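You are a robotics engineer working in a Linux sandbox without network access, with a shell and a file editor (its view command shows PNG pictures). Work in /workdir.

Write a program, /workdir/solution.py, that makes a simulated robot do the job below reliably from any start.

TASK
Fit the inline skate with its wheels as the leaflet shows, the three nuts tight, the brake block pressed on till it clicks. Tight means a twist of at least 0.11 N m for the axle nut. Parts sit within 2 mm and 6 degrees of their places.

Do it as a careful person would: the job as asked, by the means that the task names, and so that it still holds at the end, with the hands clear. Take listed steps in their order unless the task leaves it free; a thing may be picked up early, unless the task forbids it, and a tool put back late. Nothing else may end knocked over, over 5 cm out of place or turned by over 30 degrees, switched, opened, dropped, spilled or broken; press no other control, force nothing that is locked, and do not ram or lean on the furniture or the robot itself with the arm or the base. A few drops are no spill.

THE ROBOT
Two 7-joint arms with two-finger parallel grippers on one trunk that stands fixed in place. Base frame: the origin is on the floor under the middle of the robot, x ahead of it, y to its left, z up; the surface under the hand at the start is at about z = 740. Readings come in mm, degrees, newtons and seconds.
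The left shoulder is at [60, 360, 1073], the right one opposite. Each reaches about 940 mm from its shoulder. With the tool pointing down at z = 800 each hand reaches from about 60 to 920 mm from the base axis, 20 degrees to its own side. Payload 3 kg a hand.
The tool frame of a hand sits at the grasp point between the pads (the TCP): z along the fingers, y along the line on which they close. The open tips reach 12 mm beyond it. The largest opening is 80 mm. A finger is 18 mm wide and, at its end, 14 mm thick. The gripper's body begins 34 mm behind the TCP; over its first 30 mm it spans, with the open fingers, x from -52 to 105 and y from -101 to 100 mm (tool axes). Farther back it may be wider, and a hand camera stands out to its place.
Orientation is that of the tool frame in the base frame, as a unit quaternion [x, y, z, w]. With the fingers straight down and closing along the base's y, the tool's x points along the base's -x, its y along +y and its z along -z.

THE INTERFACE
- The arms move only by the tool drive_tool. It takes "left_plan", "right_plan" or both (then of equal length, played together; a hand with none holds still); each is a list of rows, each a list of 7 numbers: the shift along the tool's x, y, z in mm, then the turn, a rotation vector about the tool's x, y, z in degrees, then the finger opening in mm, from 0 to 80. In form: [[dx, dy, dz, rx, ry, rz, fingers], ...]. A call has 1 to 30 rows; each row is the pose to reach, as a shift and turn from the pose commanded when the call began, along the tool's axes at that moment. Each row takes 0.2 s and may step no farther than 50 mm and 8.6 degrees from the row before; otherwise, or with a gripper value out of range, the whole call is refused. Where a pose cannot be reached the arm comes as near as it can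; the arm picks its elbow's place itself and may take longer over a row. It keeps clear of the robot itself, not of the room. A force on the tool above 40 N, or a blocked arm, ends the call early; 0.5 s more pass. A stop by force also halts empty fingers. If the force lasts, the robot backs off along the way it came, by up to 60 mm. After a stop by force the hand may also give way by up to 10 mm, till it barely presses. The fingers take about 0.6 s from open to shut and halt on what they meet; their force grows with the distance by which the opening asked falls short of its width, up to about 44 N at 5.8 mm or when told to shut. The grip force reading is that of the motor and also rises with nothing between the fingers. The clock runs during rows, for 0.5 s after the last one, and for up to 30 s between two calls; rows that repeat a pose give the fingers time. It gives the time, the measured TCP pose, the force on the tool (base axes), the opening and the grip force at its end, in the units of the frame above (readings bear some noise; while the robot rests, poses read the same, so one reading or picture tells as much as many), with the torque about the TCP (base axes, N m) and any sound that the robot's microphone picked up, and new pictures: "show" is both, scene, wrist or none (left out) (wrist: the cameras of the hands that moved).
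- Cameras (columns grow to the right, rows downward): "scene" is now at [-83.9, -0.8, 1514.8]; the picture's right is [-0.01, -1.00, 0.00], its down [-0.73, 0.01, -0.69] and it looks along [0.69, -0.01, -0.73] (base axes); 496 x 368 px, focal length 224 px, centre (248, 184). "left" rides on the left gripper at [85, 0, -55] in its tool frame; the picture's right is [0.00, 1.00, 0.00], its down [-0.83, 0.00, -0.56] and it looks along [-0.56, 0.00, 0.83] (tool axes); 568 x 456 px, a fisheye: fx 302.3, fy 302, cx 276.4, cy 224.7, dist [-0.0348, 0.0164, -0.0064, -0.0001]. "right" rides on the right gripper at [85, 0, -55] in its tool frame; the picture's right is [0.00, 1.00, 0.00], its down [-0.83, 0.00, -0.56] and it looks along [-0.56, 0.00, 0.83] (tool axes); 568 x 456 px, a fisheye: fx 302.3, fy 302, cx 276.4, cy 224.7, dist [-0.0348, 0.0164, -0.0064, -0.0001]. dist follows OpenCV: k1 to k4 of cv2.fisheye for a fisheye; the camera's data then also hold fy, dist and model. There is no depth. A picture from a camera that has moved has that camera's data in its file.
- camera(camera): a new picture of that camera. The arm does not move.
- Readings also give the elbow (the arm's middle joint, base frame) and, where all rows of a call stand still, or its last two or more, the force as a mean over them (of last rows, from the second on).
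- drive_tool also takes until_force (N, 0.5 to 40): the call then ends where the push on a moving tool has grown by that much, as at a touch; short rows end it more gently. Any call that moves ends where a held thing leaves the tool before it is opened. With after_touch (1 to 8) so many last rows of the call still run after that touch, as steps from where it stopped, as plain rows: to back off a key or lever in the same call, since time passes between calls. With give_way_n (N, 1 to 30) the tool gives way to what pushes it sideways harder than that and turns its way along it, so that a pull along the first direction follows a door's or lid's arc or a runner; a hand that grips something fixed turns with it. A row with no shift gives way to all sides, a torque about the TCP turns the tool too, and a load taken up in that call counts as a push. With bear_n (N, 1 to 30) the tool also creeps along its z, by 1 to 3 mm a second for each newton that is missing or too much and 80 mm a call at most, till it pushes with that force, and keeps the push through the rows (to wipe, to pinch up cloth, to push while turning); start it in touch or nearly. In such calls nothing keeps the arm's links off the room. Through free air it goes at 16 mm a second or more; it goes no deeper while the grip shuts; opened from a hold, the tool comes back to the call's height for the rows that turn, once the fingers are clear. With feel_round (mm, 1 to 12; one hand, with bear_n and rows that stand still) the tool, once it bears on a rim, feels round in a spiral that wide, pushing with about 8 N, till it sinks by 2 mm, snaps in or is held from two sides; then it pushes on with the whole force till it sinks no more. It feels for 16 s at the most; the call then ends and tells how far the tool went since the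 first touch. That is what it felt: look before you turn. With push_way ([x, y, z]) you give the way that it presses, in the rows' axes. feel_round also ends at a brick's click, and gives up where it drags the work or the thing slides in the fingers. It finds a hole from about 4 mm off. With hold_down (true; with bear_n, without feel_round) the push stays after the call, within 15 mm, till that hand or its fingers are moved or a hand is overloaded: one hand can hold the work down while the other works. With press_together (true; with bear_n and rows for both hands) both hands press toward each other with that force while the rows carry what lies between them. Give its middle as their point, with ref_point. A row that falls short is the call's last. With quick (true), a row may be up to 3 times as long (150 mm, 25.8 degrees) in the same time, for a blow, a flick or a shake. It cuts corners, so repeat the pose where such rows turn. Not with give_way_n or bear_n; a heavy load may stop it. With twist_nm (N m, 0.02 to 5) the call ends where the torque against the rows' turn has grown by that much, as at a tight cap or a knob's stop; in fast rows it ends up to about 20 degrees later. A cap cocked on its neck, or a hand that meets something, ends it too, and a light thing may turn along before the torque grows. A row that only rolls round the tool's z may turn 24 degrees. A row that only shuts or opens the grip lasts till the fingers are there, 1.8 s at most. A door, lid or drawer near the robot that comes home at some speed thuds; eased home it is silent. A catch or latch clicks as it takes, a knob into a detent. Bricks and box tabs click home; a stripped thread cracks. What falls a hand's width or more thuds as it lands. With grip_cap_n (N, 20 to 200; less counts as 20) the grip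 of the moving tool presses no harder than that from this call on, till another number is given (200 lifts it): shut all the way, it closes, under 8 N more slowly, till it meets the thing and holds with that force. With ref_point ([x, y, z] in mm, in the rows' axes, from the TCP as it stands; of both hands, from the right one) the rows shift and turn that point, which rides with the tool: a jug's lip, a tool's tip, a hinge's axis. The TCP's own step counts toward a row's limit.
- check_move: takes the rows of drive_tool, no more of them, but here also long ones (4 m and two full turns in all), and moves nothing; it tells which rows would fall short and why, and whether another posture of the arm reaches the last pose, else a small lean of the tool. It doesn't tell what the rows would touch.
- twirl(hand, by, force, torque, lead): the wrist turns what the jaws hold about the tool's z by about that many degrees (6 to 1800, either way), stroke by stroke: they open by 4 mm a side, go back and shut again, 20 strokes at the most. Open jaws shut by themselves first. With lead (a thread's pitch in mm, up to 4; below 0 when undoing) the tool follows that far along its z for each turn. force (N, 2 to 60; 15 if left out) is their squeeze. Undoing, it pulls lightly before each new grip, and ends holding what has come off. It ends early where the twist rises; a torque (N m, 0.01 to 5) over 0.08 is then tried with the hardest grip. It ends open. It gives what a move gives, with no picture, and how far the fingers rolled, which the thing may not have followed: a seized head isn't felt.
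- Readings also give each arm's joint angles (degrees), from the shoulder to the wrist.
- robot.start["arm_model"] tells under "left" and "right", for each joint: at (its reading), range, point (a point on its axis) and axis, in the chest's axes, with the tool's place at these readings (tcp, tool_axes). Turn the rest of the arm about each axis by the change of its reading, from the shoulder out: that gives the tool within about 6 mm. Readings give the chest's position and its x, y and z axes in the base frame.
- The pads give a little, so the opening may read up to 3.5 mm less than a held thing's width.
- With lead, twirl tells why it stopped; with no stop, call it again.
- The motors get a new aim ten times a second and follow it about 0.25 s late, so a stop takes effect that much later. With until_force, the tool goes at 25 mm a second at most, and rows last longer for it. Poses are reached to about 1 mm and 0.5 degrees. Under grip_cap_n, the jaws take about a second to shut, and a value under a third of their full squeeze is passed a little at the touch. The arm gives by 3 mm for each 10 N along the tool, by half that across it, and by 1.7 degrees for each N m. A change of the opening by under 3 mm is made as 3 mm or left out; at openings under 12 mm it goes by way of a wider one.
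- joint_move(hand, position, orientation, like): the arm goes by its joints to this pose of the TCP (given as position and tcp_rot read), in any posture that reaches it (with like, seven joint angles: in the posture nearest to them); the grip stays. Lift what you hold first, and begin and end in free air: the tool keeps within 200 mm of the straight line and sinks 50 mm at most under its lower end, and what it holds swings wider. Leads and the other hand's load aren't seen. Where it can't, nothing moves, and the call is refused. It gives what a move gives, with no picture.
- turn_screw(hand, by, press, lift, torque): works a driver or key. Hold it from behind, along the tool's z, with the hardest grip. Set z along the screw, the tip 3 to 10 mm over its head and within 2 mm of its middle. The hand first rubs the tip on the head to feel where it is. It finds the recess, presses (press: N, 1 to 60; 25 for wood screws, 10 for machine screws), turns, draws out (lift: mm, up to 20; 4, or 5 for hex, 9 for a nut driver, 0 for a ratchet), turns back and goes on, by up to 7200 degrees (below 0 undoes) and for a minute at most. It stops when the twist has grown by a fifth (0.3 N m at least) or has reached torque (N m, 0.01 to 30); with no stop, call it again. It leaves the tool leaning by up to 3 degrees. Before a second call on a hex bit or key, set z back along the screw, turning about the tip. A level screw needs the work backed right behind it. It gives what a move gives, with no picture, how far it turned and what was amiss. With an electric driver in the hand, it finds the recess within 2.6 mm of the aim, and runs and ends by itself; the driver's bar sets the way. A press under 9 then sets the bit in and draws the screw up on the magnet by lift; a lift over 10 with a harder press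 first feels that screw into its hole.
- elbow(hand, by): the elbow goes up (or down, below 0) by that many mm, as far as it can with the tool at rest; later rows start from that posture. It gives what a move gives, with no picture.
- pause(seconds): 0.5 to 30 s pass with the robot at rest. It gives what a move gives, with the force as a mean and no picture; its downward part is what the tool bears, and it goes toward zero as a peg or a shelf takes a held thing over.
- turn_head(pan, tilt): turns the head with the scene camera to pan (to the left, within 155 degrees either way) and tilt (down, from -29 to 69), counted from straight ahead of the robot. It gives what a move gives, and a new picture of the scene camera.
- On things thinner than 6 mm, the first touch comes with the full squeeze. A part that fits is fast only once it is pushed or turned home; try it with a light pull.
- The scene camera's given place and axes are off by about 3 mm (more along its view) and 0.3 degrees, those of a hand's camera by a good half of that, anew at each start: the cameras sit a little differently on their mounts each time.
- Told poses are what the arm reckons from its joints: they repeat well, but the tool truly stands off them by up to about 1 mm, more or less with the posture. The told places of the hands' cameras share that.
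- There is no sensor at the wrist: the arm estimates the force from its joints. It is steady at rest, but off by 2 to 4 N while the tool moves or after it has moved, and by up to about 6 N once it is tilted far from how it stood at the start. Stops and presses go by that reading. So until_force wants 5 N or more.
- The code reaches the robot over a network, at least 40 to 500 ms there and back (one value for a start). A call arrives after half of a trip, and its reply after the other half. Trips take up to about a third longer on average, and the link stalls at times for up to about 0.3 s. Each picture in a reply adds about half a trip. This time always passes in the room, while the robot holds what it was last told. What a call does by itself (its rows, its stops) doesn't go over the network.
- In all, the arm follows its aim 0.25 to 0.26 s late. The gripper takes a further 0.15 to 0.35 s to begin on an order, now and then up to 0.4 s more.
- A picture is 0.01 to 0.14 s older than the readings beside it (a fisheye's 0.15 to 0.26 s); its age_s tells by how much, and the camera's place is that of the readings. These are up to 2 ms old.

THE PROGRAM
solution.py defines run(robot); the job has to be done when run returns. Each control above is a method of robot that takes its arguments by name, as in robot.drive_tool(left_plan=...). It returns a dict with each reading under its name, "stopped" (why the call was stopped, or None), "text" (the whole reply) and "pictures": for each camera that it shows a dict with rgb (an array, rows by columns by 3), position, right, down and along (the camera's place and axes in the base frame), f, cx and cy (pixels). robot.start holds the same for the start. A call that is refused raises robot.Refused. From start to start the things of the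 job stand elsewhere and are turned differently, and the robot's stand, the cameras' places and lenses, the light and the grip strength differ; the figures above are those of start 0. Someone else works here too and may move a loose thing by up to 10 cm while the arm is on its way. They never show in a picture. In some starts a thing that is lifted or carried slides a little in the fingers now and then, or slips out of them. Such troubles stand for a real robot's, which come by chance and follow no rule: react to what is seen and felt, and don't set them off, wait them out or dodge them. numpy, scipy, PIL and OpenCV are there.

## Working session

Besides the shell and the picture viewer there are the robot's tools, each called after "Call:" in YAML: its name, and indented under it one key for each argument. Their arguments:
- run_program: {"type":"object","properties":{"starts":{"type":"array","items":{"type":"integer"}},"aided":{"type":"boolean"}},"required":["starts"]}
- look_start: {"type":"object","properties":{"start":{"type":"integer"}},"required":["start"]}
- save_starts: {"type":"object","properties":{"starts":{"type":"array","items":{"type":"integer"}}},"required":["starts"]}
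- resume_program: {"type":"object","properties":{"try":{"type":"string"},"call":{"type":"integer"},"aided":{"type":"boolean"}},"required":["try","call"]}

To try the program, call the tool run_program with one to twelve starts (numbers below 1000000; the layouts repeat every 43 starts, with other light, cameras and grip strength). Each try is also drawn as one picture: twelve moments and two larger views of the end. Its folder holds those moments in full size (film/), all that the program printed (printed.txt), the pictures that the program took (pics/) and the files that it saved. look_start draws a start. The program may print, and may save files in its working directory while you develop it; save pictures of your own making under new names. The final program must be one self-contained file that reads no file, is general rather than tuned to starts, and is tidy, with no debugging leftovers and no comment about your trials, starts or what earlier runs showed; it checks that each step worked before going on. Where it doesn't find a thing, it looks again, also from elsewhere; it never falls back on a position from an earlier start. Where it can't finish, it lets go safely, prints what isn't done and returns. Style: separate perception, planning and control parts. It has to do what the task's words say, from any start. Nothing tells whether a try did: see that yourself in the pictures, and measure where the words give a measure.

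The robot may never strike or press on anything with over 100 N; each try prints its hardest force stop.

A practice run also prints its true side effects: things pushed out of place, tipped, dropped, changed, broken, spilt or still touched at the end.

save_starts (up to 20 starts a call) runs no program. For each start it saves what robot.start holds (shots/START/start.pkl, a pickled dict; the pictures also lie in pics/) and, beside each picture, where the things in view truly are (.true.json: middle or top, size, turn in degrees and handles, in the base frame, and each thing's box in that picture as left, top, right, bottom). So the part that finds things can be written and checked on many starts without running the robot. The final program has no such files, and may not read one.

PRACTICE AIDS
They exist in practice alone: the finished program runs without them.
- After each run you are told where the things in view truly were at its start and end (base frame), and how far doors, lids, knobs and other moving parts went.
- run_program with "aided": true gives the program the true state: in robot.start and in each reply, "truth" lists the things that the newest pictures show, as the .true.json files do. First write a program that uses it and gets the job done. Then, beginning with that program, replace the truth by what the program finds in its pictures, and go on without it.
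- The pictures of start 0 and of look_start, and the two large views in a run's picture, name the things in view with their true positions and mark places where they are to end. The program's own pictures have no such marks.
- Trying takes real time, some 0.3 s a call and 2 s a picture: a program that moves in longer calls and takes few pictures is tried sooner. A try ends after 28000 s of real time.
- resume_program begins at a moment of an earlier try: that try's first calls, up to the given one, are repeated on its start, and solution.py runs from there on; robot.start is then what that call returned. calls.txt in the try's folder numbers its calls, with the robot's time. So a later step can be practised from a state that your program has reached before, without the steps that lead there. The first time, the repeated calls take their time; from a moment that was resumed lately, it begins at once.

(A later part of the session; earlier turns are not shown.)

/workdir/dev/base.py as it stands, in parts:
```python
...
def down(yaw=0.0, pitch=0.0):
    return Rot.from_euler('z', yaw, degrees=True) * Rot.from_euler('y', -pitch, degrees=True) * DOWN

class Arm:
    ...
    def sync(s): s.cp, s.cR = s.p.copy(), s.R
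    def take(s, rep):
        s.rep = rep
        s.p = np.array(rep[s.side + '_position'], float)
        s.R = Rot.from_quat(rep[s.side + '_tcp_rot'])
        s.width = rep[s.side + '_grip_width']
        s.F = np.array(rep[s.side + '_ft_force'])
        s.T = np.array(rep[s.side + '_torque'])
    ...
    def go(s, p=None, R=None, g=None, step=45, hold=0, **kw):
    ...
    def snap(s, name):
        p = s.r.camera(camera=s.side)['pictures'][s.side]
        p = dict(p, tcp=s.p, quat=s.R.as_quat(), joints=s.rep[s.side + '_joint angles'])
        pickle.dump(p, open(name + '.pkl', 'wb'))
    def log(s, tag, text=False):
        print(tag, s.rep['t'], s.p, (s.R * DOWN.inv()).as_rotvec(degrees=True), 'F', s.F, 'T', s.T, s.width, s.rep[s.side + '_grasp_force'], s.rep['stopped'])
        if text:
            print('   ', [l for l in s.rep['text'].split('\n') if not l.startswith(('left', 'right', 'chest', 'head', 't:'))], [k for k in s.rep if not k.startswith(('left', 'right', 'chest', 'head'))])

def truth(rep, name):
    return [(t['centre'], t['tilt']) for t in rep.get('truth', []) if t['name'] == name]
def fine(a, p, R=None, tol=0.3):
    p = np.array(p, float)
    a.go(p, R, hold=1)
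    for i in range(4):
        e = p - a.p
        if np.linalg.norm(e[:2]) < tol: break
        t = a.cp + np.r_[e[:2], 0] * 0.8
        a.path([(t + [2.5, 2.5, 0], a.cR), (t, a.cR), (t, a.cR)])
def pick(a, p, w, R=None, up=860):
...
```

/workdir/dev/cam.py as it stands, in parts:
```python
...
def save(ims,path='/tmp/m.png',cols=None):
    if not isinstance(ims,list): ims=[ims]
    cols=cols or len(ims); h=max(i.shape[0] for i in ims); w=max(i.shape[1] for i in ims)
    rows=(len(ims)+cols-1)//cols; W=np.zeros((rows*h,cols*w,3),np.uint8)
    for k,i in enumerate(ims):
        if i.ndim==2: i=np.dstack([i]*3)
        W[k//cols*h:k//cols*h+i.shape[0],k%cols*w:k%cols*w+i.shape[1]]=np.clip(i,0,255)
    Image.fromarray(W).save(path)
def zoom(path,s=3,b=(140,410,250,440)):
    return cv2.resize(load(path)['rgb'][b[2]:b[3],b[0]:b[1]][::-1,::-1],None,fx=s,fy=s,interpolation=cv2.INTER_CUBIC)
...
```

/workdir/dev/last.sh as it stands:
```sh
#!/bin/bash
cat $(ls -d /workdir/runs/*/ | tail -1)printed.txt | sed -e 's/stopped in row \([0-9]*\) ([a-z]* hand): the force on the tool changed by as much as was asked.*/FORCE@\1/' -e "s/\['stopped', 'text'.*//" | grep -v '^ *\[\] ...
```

View /tmp/m.png

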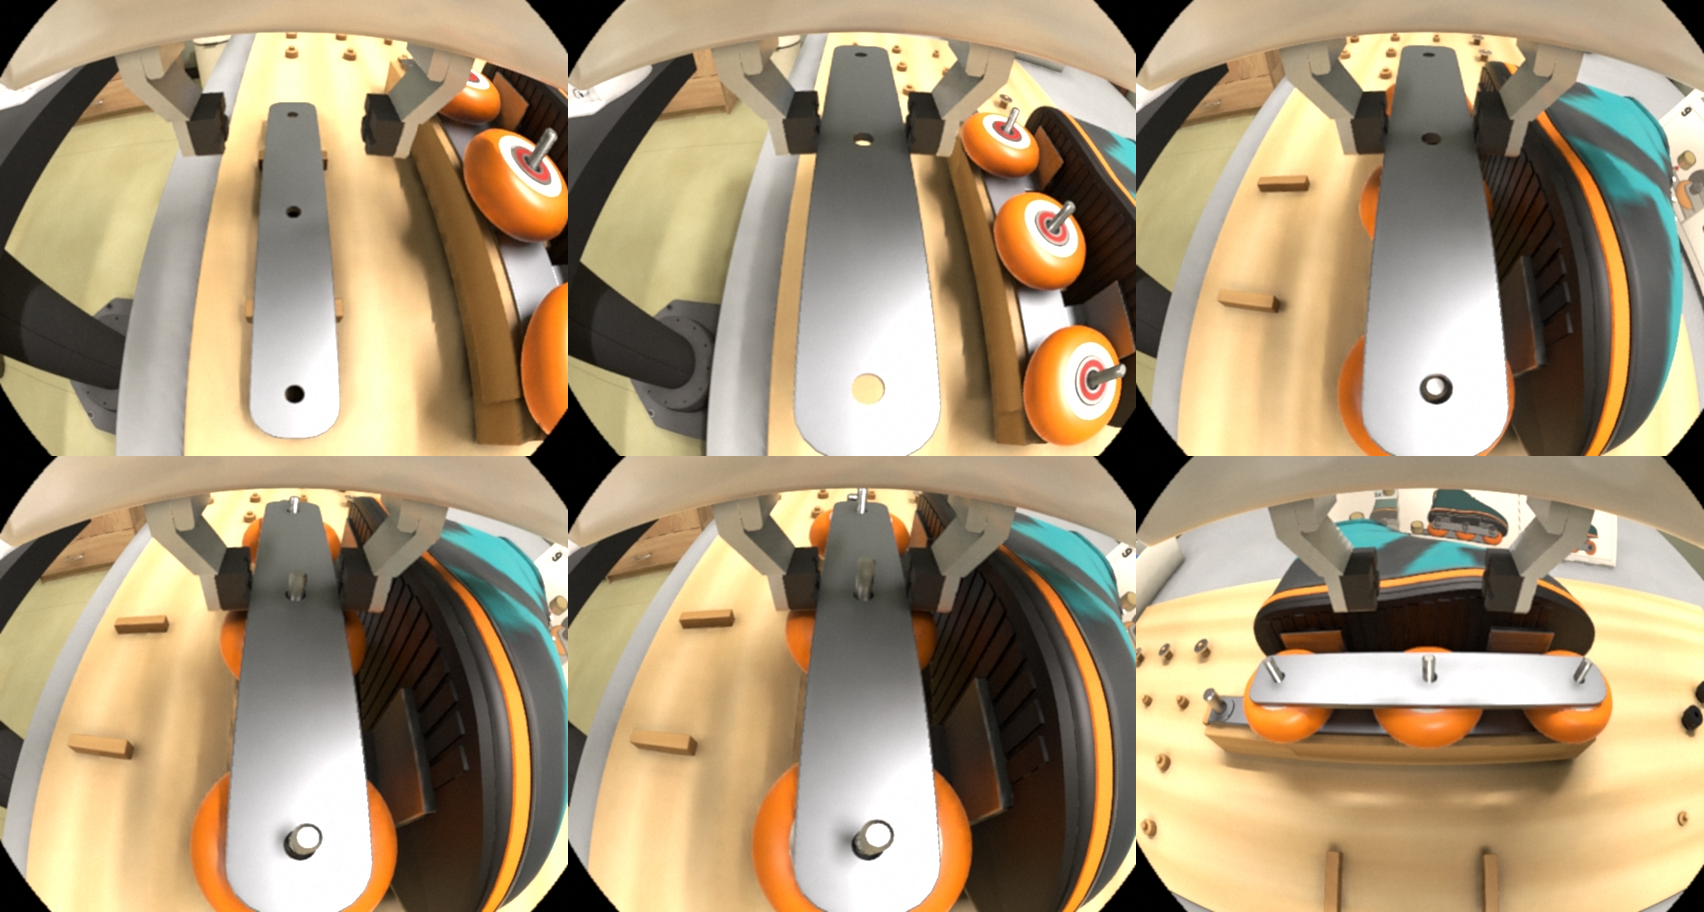

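```bash
cd /workdir; cat dev/base.py > solution.py; cat >> solution.py <<'EOF'

def run(robot):
    L, R = Arm(robot, 'left'), Arm(robot, 'right')
    L.cR = R.cR = down()
    R.go([560, -380, 1000], down())
    for k, y in enumerate((0, -80, 80)):
        pick(L, [676, 225 + 65 * k, 774.5], 18, up=870)
        L.go([597, y, 870]); fine(L, [597, y, 851]); L.snap(f'hold{k}')
        L.go(L.cp - [0, 0, 24], step=4, until_force=5); L.log('touch')
        L.snap(f'in{k}')
        L.go(g=28, hold=1); L.log('open')
        L.go([597, y, 870]); L.snap(f'after{k}')
        print(truth(robot.camera(camera='left'), 'axle washer'))
    L.go([520, 300, 950])
    R.go([624, -286, 860], g=40); R.go([624, -286, 795]); R.snap('nover')
    pick(R, [624, -286, 770], 22, up=880); R.snap('nlift')
    R.go([597, 0, 880]); fine(R, [597, 0, 858]); R.snap('nabove')
    R.go(R.cp - [0, 0, 16], step=4, until_force=5); R.log('touch'); R.snap('ntouch')
    print(truth(robot.camera(camera='right'), 'axle nut'))
    R.take(robot.twirl(hand='right', by=720, force=15, torque=0.15, lead=1.0)); R.sync(); R.log('twirl'); print(R.rep['text'])
    R.snap('ntw')
    print(truth(robot.camera(camera='right'), 'axle nut'))
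EOF
```

```text
(no output)
```

Call:
resume_program:
  try: "runs/014_start0"
  call: 327
  aided: true

```text
start 0: the program ran to its end; ended at 558 s after 80 calls; force stops 1, the hardest at 65 N; side effects: none; picture: runs/015_start0/film.png
truly, at the start (base frame, mm): wheel bearing middle [495.0, 225.0, 763.0], turned -90.0 degrees; wheel bearing middle [555.0, 225.0, 763.0], turned -90.0 degrees; bearing spacer middle [615.0, 225.0, 765.0], turned -90.0 degrees; skate wheel middle [726.0, -209.0, 764.0], turned 179.0 degrees; axle washer middle [675.0, 225.0, 765.0], turned -90.0 degrees; wheel bearing middle [495.0, 290.0, 763.0], turned -90.0 degrees; wheel bearing middle [555.0, 290.0, 763.0], turned -90.0 degrees; bearing spacer middle [615.0, 290.0, 765.0], turned -90.0 degrees; skate wheel middle [725.0, -290.0, 764.0], turned -90.0 degrees; axle washer middle [675.0, 290.0, 765.0], turned -90.0 degrees; wheel bearing middle [495.0, 355.0, 763.0], turned -90.0 degrees; wheel bearing middle [555.0, 355.0, 763.0], turned -90.0 degrees; bearing spacer middle [615.0, 355.0, 765.0], turned -90.0 degrees; skate wheel middle [610.0, -358.0, 764.0], turned -125.0 degrees; axle washer middle [675.0, 355.0, 765.0], turned -90.0 degrees; frame plate middle [495.0, 10.0, 764.0], turned -90.0 degrees
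truly, at the end (base frame, mm): skate wheel middle [597.0, 79.0, 802.0], turned 179.0 degrees; axle washer middle [597.0, -1.0, 820.0], turned -87.0 degrees; skate wheel middle [597.0, 0.0, 802.0], turned -90.0 degrees; axle washer middle [597.0, -80.0, 820.0], turned -94.0 degrees; skate wheel middle [597.0, -81.0, 802.0], turned -126.0 degrees; axle washer middle [597.0, 79.0, 820.0], turned -90.0 degrees; frame plate middle [597.0, -1.0, 817.0], turned -90.0 degrees; axle nut middle [598.0, -1.0, 833.0], turned 16.0 degrees; axle nut middle [596.0, -243.0, 760.0], turned 64.0 degrees; brake block middle [707.0, -424.0, 764.0], turned -40.0 degrees; inline skate middle [671.0, 16.0, 799.0], turned -90.0 degrees; skate parts board middle [621.0, 10.0, 764.0], turned -90.0 degrees; slipper stand board middle [670.0, 30.0, 540.0], turned -90.0 degrees; inline skate leaflet middle [937.0, -60.0, 873.0], turned -86.0 degrees; blue football shirt middle [816.0, 550.0, 782.0], its own corners (two of the hem, then the upper outer ends) [[752.0, 557.0, 746.0], [831.0, 574.0, 745.0], [844.0, 476.0, 770.0], [761.0, 601.0, 745.0]], the middle of its top edge [909.0, 490.0, 746.0], 15% lying open; small laundry basket middle [815.0, 545.0, 782.0], turned -90.0 degrees
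0), ([597.0, -80.0, 820.0], 0), ([676.0, 355.0, 765.0], 0)]
pregrip 467.4 [675.4 355.1 775.5] [0.23 0.   0.  ] F [ 0.6 -1.   2.4] T [ 0.08 -0.15  0.02] 31.8 0.0 None
grip 468.9 [675.4 355.1 775.5] [0.23 0.   0.  ] F [ 0.5 -1.   2.4] T [ 0.08 -0.16  0.01] 16.6 44.1 None
lifted 470.9 [677.2 354.3 870.5] [0.23 0.11 0.  ] F [1.7 0.3 1. ] T [-0.22  0.03 -0.05] 16.6 44.1 None
touch 479.9 [596.9  79.5 830.5] [-0.11  0.   -0.34] F [ 1.9 -0.7  2.8] T [-0.04  0.11  0.11] 16.6 44.2 stopped in row 6 (left hand): the force on the tool changed by as much as was asked; the commanded pose now lies on the row's line, as far along as the tool got
open 481.4 [596.9  79.5 830.6] [-0.11  0.   -0.34] F [ 2.  -0.7  3. ] T [-0.06  0.14  0.09] 27.8 0.0 None
[([597.0, 1.0, 820.0], 1), ([597.0, -79.0, 820.0], 1), ([598.0, 80.0, 820.0], 1)]
pregrip 490.8 [ 623.5 -286.2  769.2] [-0.11  0.23 -0.11] F [-1.6  0.   0.4] T [-0.08 -0.22 -0.05] 35.5 0.1 None
grip 492.2 [ 623.6 -286.2  769.2] [-0.11  0.23 -0.11] F [-1.4 -0.1  0.3] T [-0.07 -0.21 -0.05] 21.1 43.9 None
lifted 494.4 [ 623.8 -286.2  879. ] [-0.11  0.23 -0.11] F [-0.6  0.1 -1.4] T [ 0.04  0.08 -0.18] 21.1 43.7 None
touch 505.9 [597.3   0.  844.4] [ 0.    0.23 -0.11] F [ 0.1  1.1 -2.1] T [ 0.18 -0.1   0.06] 21.1 43.5 stopped in row 4 (right hand): the force on the tool changed by as much as was asked; the commanded pose now lies on the row's line, as far along as the tool got
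[([598.0, 0.0, 837.0], 1), ([596.0, -243.0, 760.0], 0)]
twirl 557.8 [597.7  -0.4 844.4] [-0.34  0.   -0.69] F [-0.7  0.5  0.3] T [-0.02 -0.08 -0.19] 34.4 0.1 None
t: 557.8
left_position: [519.1, 299.7, 951.0]
left_tcp_rot: [0.0, 1.0, 0.001, -0.002]
left_ft_force: [0.6, 1.0, 1.1]
left_mean force: [0.6, 1.01, 1.03]
left_torque: [-0.19, -0.13, -0.02]
left_grip_width: 27.8
left_grasp_force: 0.1
left_joint angles: [8.1, -3.8, -0.5, 142.7, -0.2, 41.2, 7.7]
left_elbow: [120.9, 352.0, 1393.9]
right_position: [597.7, -0.4, 844.4]
right_tcp_rot: [0.006, 1.0, -0.003, 0.0]
right_ft_force: [-0.7, 0.5, 0.3]
right_mean force: [-0.62, 0.47, 0.49]
right_torque: [-0.02, -0.08, -0.19]
right_grip_width: 34.4
right_grasp_force: 0.1
right_joint angles: [32.3, 34.2, 1.6, 104.8, -1.9, 41.2, 35.8]
right_elbow: [266.8, -227.0, 1288.0]
chest position: [0.1, 0.2, 1073.0]
chest axes: [[1.0, 0.0, 0.0], [0.0, 1.0, 0.0], [0.0, 0.0, 1.0]]
head pan, tilt: [-0.6, 46.6]
stops so far: 1, the hardest at 65 N
fingers rolled: 720.0
strokes: 6
[([598.0, -1.0, 833.0], 1), ([596.0, -243.0, 760.0], 0)]
```

```bash
cd /workdir; bash dev/last.sh | cut -c1-600; tail -12 runs/015_start0/calls.txt
```

```text
pregrip 428.4 [676.  225.5 774.7] [-0.11 -0.11  0.11] F [ 1.  -0.7  3.2] T [-0.07 -0.13  0.05] 31.8 0.0 None
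grip 429.8 [676.  225.5 774.7] [-0.11 -0.11  0.11] F [ 1.  -0.5  3.3] T [-0.08 -0.14  0.04] 16.6 43.9 None
lifted 431.9 [675.9 225.1 870.4] [-0.11 -0.11  0.11] F [ 1.7 -0.5  1.2] T [-0.03  0.09 -0.1 ] 16.6 43.6 None
touch 438.4 [597.4   0.2 830.7] [-0.11 -0.11  0.11] F [ 0.7 -1.   4. ] T [ 0.02 -0.08  0.17] 16.6 44.4 FORCE@6
open 439.8 [597.5   0.2 830.7] [-0.11 -0.11  0.11] F [ 1.  -1.1  4. ] T [ 0.01 -0.06  0.17] 27.8 0.0 None
[([598.0, 1.0, 820.0], 1), ([676.0, 290.0, 765.0], 0), ([676.0, 355.0, 765.0], 0)]
pregrip 445.4 [676.  289.8 774.5] [-0.11 -0.11  0.11] F [ 1.2 -1.6  2.3] T [ 0.13 -0.01  0.15] 31.8 0.0 None
grip 446.8 [676.  289.8 774.5] [-0.11 -0.11  0.11] F [ 1.2 -1.5  2.4] T [ 0.12 -0.02  0.15] 16.6 44.4 None
lifted 448.8 [676.  289.9 869.1] [-0.11  0.    0.11] F [ 1.5 -0.5  1.7] T [-0.06 -0.09  0.  ] 16.6 44.5 None
touch 454.4 [597.2 -79.9 830.3] [-0.11 -0.11  0.11] F [ 1.8 -1.4  2.1] T [ 0.08 -0.07  0.12] 16.6 43.9 FORCE@6
open 456.0 [597.3 -79.9 830.4] [-0.11 -0.11  0.11] F [ 1.7 -1.4  2. ] T [ 0.07 -0.06  0.12] 27.8 0.1 None
[([598.0, 1.0, 820.0], 0), ([597.0, -80.0, 820.0], 0), ([676.0, 355.0, 765.0], 0)]
pregrip 467.4 [675.4 355.1 775.5] [0.23 0.   0.  ] F [ 0.6 -1.   2.4] T [ 0.08 -0.15  0.02] 31.8 0.0 None
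grip 468.9 [675.4 355.1 775.5] [0.23 0.   0.  ] F [ 0.5 -1.   2.4] T [ 0.08 -0.16  0.01] 16.6 44.1 None
lifted 470.9 [677.2 354.3 870.5] [0.23 0.11 0.  ] F [1.7 0.3 1. ] T [-0.22  0.03 -0.05] 16.6 44.1 None
touch 479.9 [596.9  79.5 830.5] [-0.11  0.   -0.34] F [ 1.9 -0.7  2.8] T [-0.04  0.11  0.11] 16.6 44.2 FORCE@6
open 481.4 [596.9  79.5 830.6] [-0.11  0.   -0.34] F [ 2.  -0.7  3. ] T [-0.06  0.14  0.09] 27.8 0.0 None
[([597.0, 1.0, 820.0], 1), ([597.0, -79.0, 820.0], 1), ([598.0, 80.0, 820.0], 1)]
pregrip 490.8 [ 623.5 -286.2  769.2] [-0.11  0.23 -0.11] F [-1.6  0.   0.4] T [-0.08 -0.22 -0.05] 35.5 0.1 None
grip 492.2 [ 623.6 -286.2  769.2] [-0.11  0.23 -0.11] F [-1.4 -0.1  0.3] T [-0.07 -0.21 -0.05] 21.1 43.9 None
lifted 494.4 [ 623.8 -286.2  879. ] [-0.11  0.23 -0.11] F [-0.6  0.1 -1.4] T [ 0.04  0.08 -0.18] 21.1 43.7 None
touch 505.9 [597.3   0.  844.4] [ 0.    0.23 -0.11] F [ 0.1  1.1 -2.1] T [ 0.18 -0.1   0.06] 21.1 43.5 FORCE@4
[([598.0, 0.0, 837.0], 1), ([596.0, -243.0, 760.0], 0)]
twirl 557.8 [597.7  -0.4 844.4] [-0.34  0.   -0.69] F [-0.7  0.5  0.3] T [-0.02 -0.08 -0.19] 34.4 0.1 None
t: 557.8
left_position: [519.1, 299.7, 951.0]
left_tcp_rot: [0.0, 1.0, 0.001, -0.002]
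left_ft_force: [0.6, 1.0, 1.1]
left_mean force: [0.6, 1.01, 1.03]
left_torque: [-0.19, -0.13, -0.02]
left_grip_width: 27.8
left_grasp_force: 0.1
left_joint angles: [8.1, -3.8, -0.5, 142.7, -0.2, 41.2, 7.7]
left_elbow: [120.9, 352.0, 1393.9]
right_position: [597.7, -0.4, 844.4]
right_tcp_rot: [0.006, 1.0, -0.003, 0.0]
right_ft_force: [-0.7, 0.5, 0.3]
right_mean force: [-0.62, 0.47, 0.49]
right_torque: [-0.02, -0.08, -0.19]
right_grip_width: 34.4
right_grasp_force: 0.1
right_joint angles: [32.3, 34.2, 1.6, 104.8, -1.9, 41.2, 35.8]
right_elbow: [266.8, -227.0, 1288.0]
chest position: [0.1, 0.2, 1073.0]
chest axes: [[1.0, 0.0, 0.0], [0.0, 1.0, 0.0], [0.0, 0.0, 1.0]]
head pan, tilt: [-0.6, 46.6]
stops so far: 1, the hardest at 65 N
fingers rolled: 720.0
strokes: 6
[([598.0, -1.0, 833.0], 1), ([596.0, -243.0, 760.0], 0)]
396 499.2 s drive_tool
397 500.4 s drive_tool
398 501.6 s drive_tool
399 502.9 s drive_tool
400 504.1 s drive_tool
401 504.2 s camera
402 505.9 s drive_tool
403 506.0 s camera
404 506.2 s camera
405 557.8 s twirl
406 557.9 s camera
407 558.1 s camera
```

```bash
cd /workdir/dev; python -c "
from cam import *
save([zoom('../runs/015_start0/'+n+'.pkl',2) for n in ['hold0','in0','after2','nover','nlift','nabove','ntouch','ntw']],cols=3)"; cd ..; cat dev/base.py > solution.py; cat >> solution.py <<'EOF'

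def extra(rep):
    return {k: v for k, v in rep.items() if not k.startswith(('left', 'right', 'chest', 'head', 'text', 'truth', 'pictures'))}
def run(robot):
    L, R = Arm(robot, 'left'), Arm(robot, 'right')
    for i in range(4):
        R.take(robot.twirl(hand='right', by=720, force=15, torque=0.15, lead=1.0)); R.sync(); R.log('twirl'); print(extra(R.rep)); print(R.rep['text'].split('head pan')[1])
        R.snap(f'ntw{i}')
        print(truth(robot.camera(camera='right'), 'axle nut'))
        if R.rep.get('fingers rolled', 720) < 700: break
EOF
```

```text
(no output)
```

View /tmp/m.png

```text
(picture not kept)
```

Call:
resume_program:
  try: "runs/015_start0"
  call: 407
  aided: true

```text
start 0: the program ran to its end; ended at 686 s after 9 calls; force stops 0; side effects: none; picture: runs/016_start0/film.png
truly, at the start (base frame, mm): wheel bearing middle [495.0, 225.0, 763.0], turned -90.0 degrees; wheel bearing middle [555.0, 225.0, 763.0], turned -90.0 degrees; bearing spacer middle [615.0, 225.0, 765.0], turned -90.0 degrees; skate wheel middle [726.0, -209.0, 764.0], turned 179.0 degrees; axle washer middle [675.0, 225.0, 765.0], turned -90.0 degrees; wheel bearing middle [495.0, 290.0, 763.0], turned -90.0 degrees; wheel bearing middle [555.0, 290.0, 763.0], turned -90.0 degrees; bearing spacer middle [615.0, 290.0, 765.0], turned -90.0 degrees; skate wheel middle [725.0, -290.0, 764.0], turned -90.0 degrees; axle washer middle [675.0, 290.0, 765.0], turned -90.0 degrees; wheel bearing middle [495.0, 355.0, 763.0], turned -90.0 degrees; wheel bearing middle [555.0, 355.0, 763.0], turned -90.0 degrees; bearing spacer middle [615.0, 355.0, 765.0], turned -90.0 degrees; skate wheel middle [610.0, -358.0, 764.0], turned -125.0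 degrees; axle washer middle [675.0, 355.0, 765.0], turned -90.0 degrees; frame plate middle [495.0, 10.0, 764.0], turned -90.0 degrees
truly, at the end (base frame, mm): skate wheel middle [597.0, 79.0, 802.0], turned 179.0 degrees; axle washer middle [598.0, -1.0, 819.0], turned -87.0 degrees; skate wheel middle [597.0, 0.0, 802.0], turned -91.0 degrees; axle washer middle [597.0, -80.0, 820.0], turned -94.0 degrees; skate wheel middle [597.0, -81.0, 802.0], turned -126.0 degrees; axle washer middle [597.0, 79.0, 819.0], turned -90.0 degrees; frame plate middle [597.0, -1.0, 816.0], turned -90.0 degrees; axle nut middle [598.0, -1.0, 829.0], turned -63.0 degrees; axle nut middle [596.0, -243.0, 760.0], turned 64.0 degrees; brake block middle [707.0, -424.0, 764.0], turned -40.0 degrees; inline skate middle [671.0, 16.0, 799.0], turned -90.0 degrees; skate parts board middle [621.0, 10.0, 764.0], turned -90.0 degrees; slipper stand board middle [670.0, 30.0, 540.0], turned -90.0 degrees; inline skate leaflet middle [937.0, -60.0, 873.0], turned -86.0 degrees; blue football shirt middle [816.0, 550.0, 782.0], its own corners (two of the hem, then the upper outer ends) [[752.0, 557.0, 746.0], [831.0, 574.0, 745.0], [844.0, 476.0, 770.0], [761.0, 601.0, 745.0]], the middle of its top edge [909.0, 490.0, 746.0], 15% lying open; small laundry basket middle [815.0, 545.0, 782.0], turned -90.0 degrees
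twirl 609.6 [598.   -0.4 842.9] [-0.69 -0.46 -1.26] F [-2.3  1.1  0.4] T [-0.12 -0.09 -0.08] 34.4 0.1 None
{'stopped': None, 't': 609.6, 'stops so far': '1, the hardest at 65 N', 'fingers rolled': 720.0, 'strokes': 6}
, tilt: [-0.6, 46.6]
stops so far: 1, the hardest at 65 N
fingers rolled: 720.0
strokes: 6
[([597.0, -1.0, 831.0], 1), ([596.0, -243.0, 760.0], 0)]
twirl 661.3 [597.9  -0.5 841.6] [-1.26 -0.92 -1.6 ] F [-1.   1.8  0.9] T [-0.14 -0.09 -0.16] 34.4 0.0 None
{'stopped': None, 't': 661.3, 'stops so far': '1, the hardest at 65 N', 'fingers rolled': 720.0, 'strokes': 6}
, tilt: [-0.6, 46.6]
stops so far: 1, the hardest at 65 N
fingers rolled: 720.0
strokes: 6
[([598.0, -1.0, 829.0], 1), ([596.0, -243.0, 760.0], 0)]
twirl 685.9 [597.6  -0.8 841.5] [-1.5   0.62 81.23] F [0.  1.2 0.7] T [-0.07  0.07 -0.16] 33.7 0.1 the twist at the wrist rose to the torque asked for
{'stopped': 'the twist at the wrist rose to the torque asked for', 't': 685.9, 'stops so far': '1, the hardest at 65 N', 'fingers rolled': 94.0, 'strokes': 4}
, tilt: [-0.6, 46.6]
stops so far: 1, the hardest at 65 N
fingers rolled: 94.0
strokes: 4
stopped: the twist at the wrist rose to the torque asked for
[([598.0, -1.0, 829.0], 1), ([596.0, -243.0, 760.0], 0)]
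```

```bash
cd /workdir; bash dev/last.sh | cut -c1-600; tail -12 runs/016_start0/calls.txt
```

```text
twirl 609.6 [598.   -0.4 842.9] [-0.69 -0.46 -1.26] F [-2.3  1.1  0.4] T [-0.12 -0.09 -0.08] 34.4 0.1 None
{'stopped': None, 't': 609.6, 'stops so far': '1, the hardest at 65 N', 'fingers rolled': 720.0, 'strokes': 6}
, tilt: [-0.6, 46.6]
stops so far: 1, the hardest at 65 N
fingers rolled: 720.0
strokes: 6
[([597.0, -1.0, 831.0], 1), ([596.0, -243.0, 760.0], 0)]
twirl 661.3 [597.9  -0.5 841.6] [-1.26 -0.92 -1.6 ] F [-1.   1.8  0.9] T [-0.14 -0.09 -0.16] 34.4 0.0 None
{'stopped': None, 't': 661.3, 'stops so far': '1, the hardest at 65 N', 'fingers rolled': 720.0, 'strokes': 6}
, tilt: [-0.6, 46.6]
stops so far: 1, the hardest at 65 N
fingers rolled: 720.0
strokes: 6
[([598.0, -1.0, 829.0], 1), ([596.0, -243.0, 760.0], 0)]
twirl 685.9 [597.6  -0.8 841.5] [-1.5   0.62 81.23] F [0.  1.2 0.7] T [-0.07  0.07 -0.16] 33.7 0.1 the twist at the wrist rose to the torque asked for
{'stopped': 'the twist at the wrist rose to the torque asked for', 't': 685.9, 'stops so far': '1, the hardest at 65 N', 'fingers rolled': 94.0, 'strokes': 4}
, tilt: [-0.6, 46.6]
stops so far: 1, the hardest at 65 N
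fingers rolled: 94.0
strokes: 4
stopped: the twist at the wrist rose to the torque asked for
[([598.0, -1.0, 829.0], 1), ([596.0, -243.0, 760.0], 0)]
405 557.8 s twirl
406 557.9 s camera
407 558.1 s camera
408 609.6 s twirl
409 609.7 s camera
410 609.8 s camera
411 661.3 s twirl
412 661.5 s camera
413 661.6 s camera
414 685.9 s twirl
415 686.0 s camera
416 686.2 s camera
```

```bash
cd /workdir; cat dev/base.py > solution.py; cat >> solution.py <<'EOF'

def extra(rep):
    return {k: v for k, v in rep.items() if not k.startswith(('left', 'right', 'chest', 'head', 'text', 'truth', 'pictures'))}
def run(robot):
    L, R = Arm(robot, 'left'), Arm(robot, 'right')
    R.go([597, 0, 900], down())
    b = np.array([707, -424.])
    R.go([*b, 900], g=60); R.snap('b0')
    R.go([*b, 810]); R.snap('b1')
    R.go([b[0] + 80, b[1], 830]); R.snap('b2')
    R.go([*b, 830], down(60)); R.snap('b3')
    R.go([*b, 830], down(0))
    pick(R, [*b, 779], 36, up=900); R.snap('blift')
    print(truth(robot.camera(camera='right'), 'brake block'))
    R.go([594, 138, 900]); R.log('over'); R.snap('bover')
    fine(R, [594, 138, 842]); R.snap('babove'); R.log('above')
    R.go(R.cp - [0, 0, 30], step=5, until_force=6); R.log('touch'); R.snap('btouch'); print(extra(R.rep))
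    print(truth(robot.camera(camera='right'), 'brake block'))
    for f in (10, 18, 28):
        R.go(hold=8, bear_n=f, give_way_n=3); R.log('bear'); print(extra(R.rep))
        print(truth(robot.camera(camera='right'), 'brake block'))
    R.snap('bin')
    R.go(g=42, hold=1); R.log('open')
    R.go([594, 138, 880], down()); R.snap('bafter')
    print(truth(robot.camera(camera='right'), 'brake block'))
    R.go(g=0, hold=1)
    R.go([594, 138, 840]);
    R.go(R.cp - [0, 0, 20], step=5, until_force=6); R.log('touch'); print(extra(R.rep))
    R.go(hold=8, bear_n=30, give_way_n=3); R.log('bear'); print(extra(R.rep))
    R.go([594, 138, 880], down(), g=50); R.snap('bafter2')
    print(truth(robot.camera(camera='right'), 'brake block'))
    import json
    for p in ([850, 138, 860], [870, 138, 860], [740, 138, 840]):
        for pitch in (0, 10, 20):
            Rt = down(0, pitch)
            rows = [[float(v) for v in np.r_[R.cR.inv().apply(np.array(p) - R.cp), (R.cR.inv() * Rt).as_rotvec(degrees=True), 50]]]
            c = robot.check_move(right_plan=rows)
            print(p, pitch, Rt.apply([0, 0, 1]), c)
EOF
```

```text
(no output)
```

Call:
resume_program:
  try: "runs/015_start0"
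  call: 407
  aided: true

```text
start 0: the program ran to its end; ended at 614 s after 60 calls; force stops 0; side effects: none; picture: runs/017_start0/film.png
truly, at the start (base frame, mm): wheel bearing middle [495.0, 225.0, 763.0], turned -90.0 degrees; wheel bearing middle [555.0, 225.0, 763.0], turned -90.0 degrees; bearing spacer middle [615.0, 225.0, 765.0], turned -90.0 degrees; skate wheel middle [726.0, -209.0, 764.0], turned 179.0 degrees; axle washer middle [675.0, 225.0, 765.0], turned -90.0 degrees; wheel bearing middle [495.0, 290.0, 763.0], turned -90.0 degrees; wheel bearing middle [555.0, 290.0, 763.0], turned -90.0 degrees; bearing spacer middle [615.0, 290.0, 765.0], turned -90.0 degrees; skate wheel middle [725.0, -290.0, 764.0], turned -90.0 degrees; axle washer middle [675.0, 290.0, 765.0], turned -90.0 degrees; wheel bearing middle [495.0, 355.0, 763.0], turned -90.0 degrees; wheel bearing middle [555.0, 355.0, 763.0], turned -90.0 degrees; bearing spacer middle [615.0, 355.0, 765.0], turned -90.0 degrees; skate wheel middle [610.0, -358.0, 764.0], turned -125.0 degrees; axle washer middle [675.0, 355.0, 765.0], turned -90.0 degrees; frame plate middle [495.0, 10.0, 764.0], turned -90.0 degrees
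truly, at the end (base frame, mm): skate wheel middle [596.0, 79.0, 802.0], turned 179.0 degrees; axle washer middle [597.0, -1.0, 820.0], turned -87.0 degrees; skate wheel middle [597.0, 0.0, 802.0], turned -91.0 degrees; axle washer middle [597.0, -80.0, 820.0], turned -95.0 degrees; skate wheel middle [596.0, -81.0, 802.0], turned -126.0 degrees; axle washer middle [597.0, 79.0, 820.0], turned -90.0 degrees; frame plate middle [597.0, -1.0, 817.0], turned -90.0 degrees; axle nut middle [597.0, -1.0, 833.0], turned 16.0 degrees; axle nut middle [596.0, -243.0, 760.0], turned 64.0 degrees; brake block middle [592.0, 137.0, 803.0], turned -39.0 degrees; inline skate middle [670.0, 16.0, 799.0], turned -90.0 degrees; skate parts board middle [621.0, 10.0, 764.0], turned -90.0 degrees; slipper stand board middle [670.0, 30.0, 540.0], turned -90.0 degrees; inline skate leaflet middle [937.0, -60.0, 873.0], turned -86.0 degrees; blue football shirt middle [816.0, 550.0, 782.0], its own corners (two of the hem, then the upper outer ends) [[752.0, 557.0, 746.0], [831.0, 574.0, 745.0], [844.0, 476.0, 770.0], [761.0, 601.0, 745.0]], the middle of its top edge [909.0, 490.0, 746.0], 15% lying open; small laundry basket middle [815.0, 545.0, 782.0], turned -90.0 degrees
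me': 'skate wheel', 'centre': [596.0, 79.0, 802.0], 'size': [60.0, 60.0, 23.0], 'yaw': 179.0, 'tilt': 1, 'foot_top_z': [790.0, 815.0]}, {'name': 'axle washer', 'centre': [597.0, -1.0, 820.0], 'size': [18.0, 18.0, 2.0], 'yaw': -87.0, 'tilt': 1, 'foot_top_z': [818.0, 821.0]}, {'name': 'skate wheel', 'centre': [597.0, 0.0, 802.0], 'size': [60.0, 60.0, 23.0], 'yaw': -91.0, 'tilt': 1, 'foot_top_z': [790.0, 815.0]}, {'name': 'axle washer', 'centre': [597.0, -80.0, 820.0], 'size': [18.0, 18.0, 2.0], 'yaw': -95.0, 'tilt': 1, 'foot_top_z': [818.0, 821.0]}, {'name': 'skate wheel', 'centre': [596.0, -81.0, 802.0], 'size': [60.0, 60.0, 23.0], 'yaw': -126.0, 'tilt': 1, 'foot_top_z': [790.0, 815.0]}, {'name': 'axle washer', 'centre': [597.0, 79.0, 820.0], 'size': [18.0, 18.0, 2.0], 'yaw': -90.0, 'tilt': 1, 'foot_top_z': [818.0, 821.0]}, {'name': 'frame plate', 'centre': [597.0, -1.0, 817.0], 'size': [194.0, 32.0, 4.0], 'yaw': -90.0, 'tilt': 1, 'foot_top_z': [814.0, 819.0]}, {'name': 'axle nut', 'centre': [597.0, -1.0, 833.0], 'size': [22.0, 21.0, 16.0], 'yaw': 16.0, 'tilt': 1, 'foot_top_z': [825.0, 842.0]}, {'name': 'axle nut', 'centre': [596.0, -243.0, 760.0], 'size': [22.0, 21.0, 16.0], 'yaw': 64.0, 'tilt': 0, 'foot_top_z': [752.0, 768.0]}, {'name': 'brake block', 'centre': [592.0, 137.0, 803.0], 'size': [34.0, 34.0, 25.0], 'yaw': -39.0, 'tilt': 1, 'foot_top_z': [790.0, 816.0]}, {'name': 'inline skate', 'centre': [670.0, 16.0, 799.0], 'size': [267.0, 180.0, 89.0], 'yaw': -90.0, 'tilt': 1, 'foot_top_z': [752.0, 846.0]}, {'name': 'skate parts board', 'centre': [621.0, 10.0, 764.0], 'size': [880.0, 340.0, 48.0], 'yaw': -90.0, 'tilt': 0, 'foot_top_z': [740.0, 788.0]}, {'name': 'slipper stand board', 'centre': [670.0, 30.0, 540.0], 'size': [880.0, 340.0, 30.0], 'yaw': -90.0, 'tilt': 0, 'foot_top_z':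 [525.0, 555.0]}, {'name': 'inline skate leaflet', 'centre': [937.0, -60.0, 873.0], 'size': [420.0, 193.0, 265.0], 'yaw': -86.0, 'tilt': 0, 'foot_top_z': [740.0, 1005.0]}, {'name': 'blue football shirt', 'centre': [816.0, 550.0, 782.0], 'corners': [[716.0, 612.0, 757.0], [760.0, 470.0, 751.0], [925.0, 480.0, 752.0], [877.0, 612.0, 756.0]], 'top_z': 871.0, 'own_corners': [[752.0, 557.0, 746.0], [831.0, 574.0, 745.0], [844.0, 476.0, 770.0], [761.0, 601.0, 745.0]], 'lies_open': 0.15, 'neck': [909.0, 490.0, 746.0]}, {'name': 'small laundry basket', 'centre': [815.0, 545.0, 782.0], 'size': [160.0, 270.0, 85.0], 'yaw': -90.0, 'tilt': 0, 'foot_top_z': [740.0, 825.0]}], 'pictures': {}}
```

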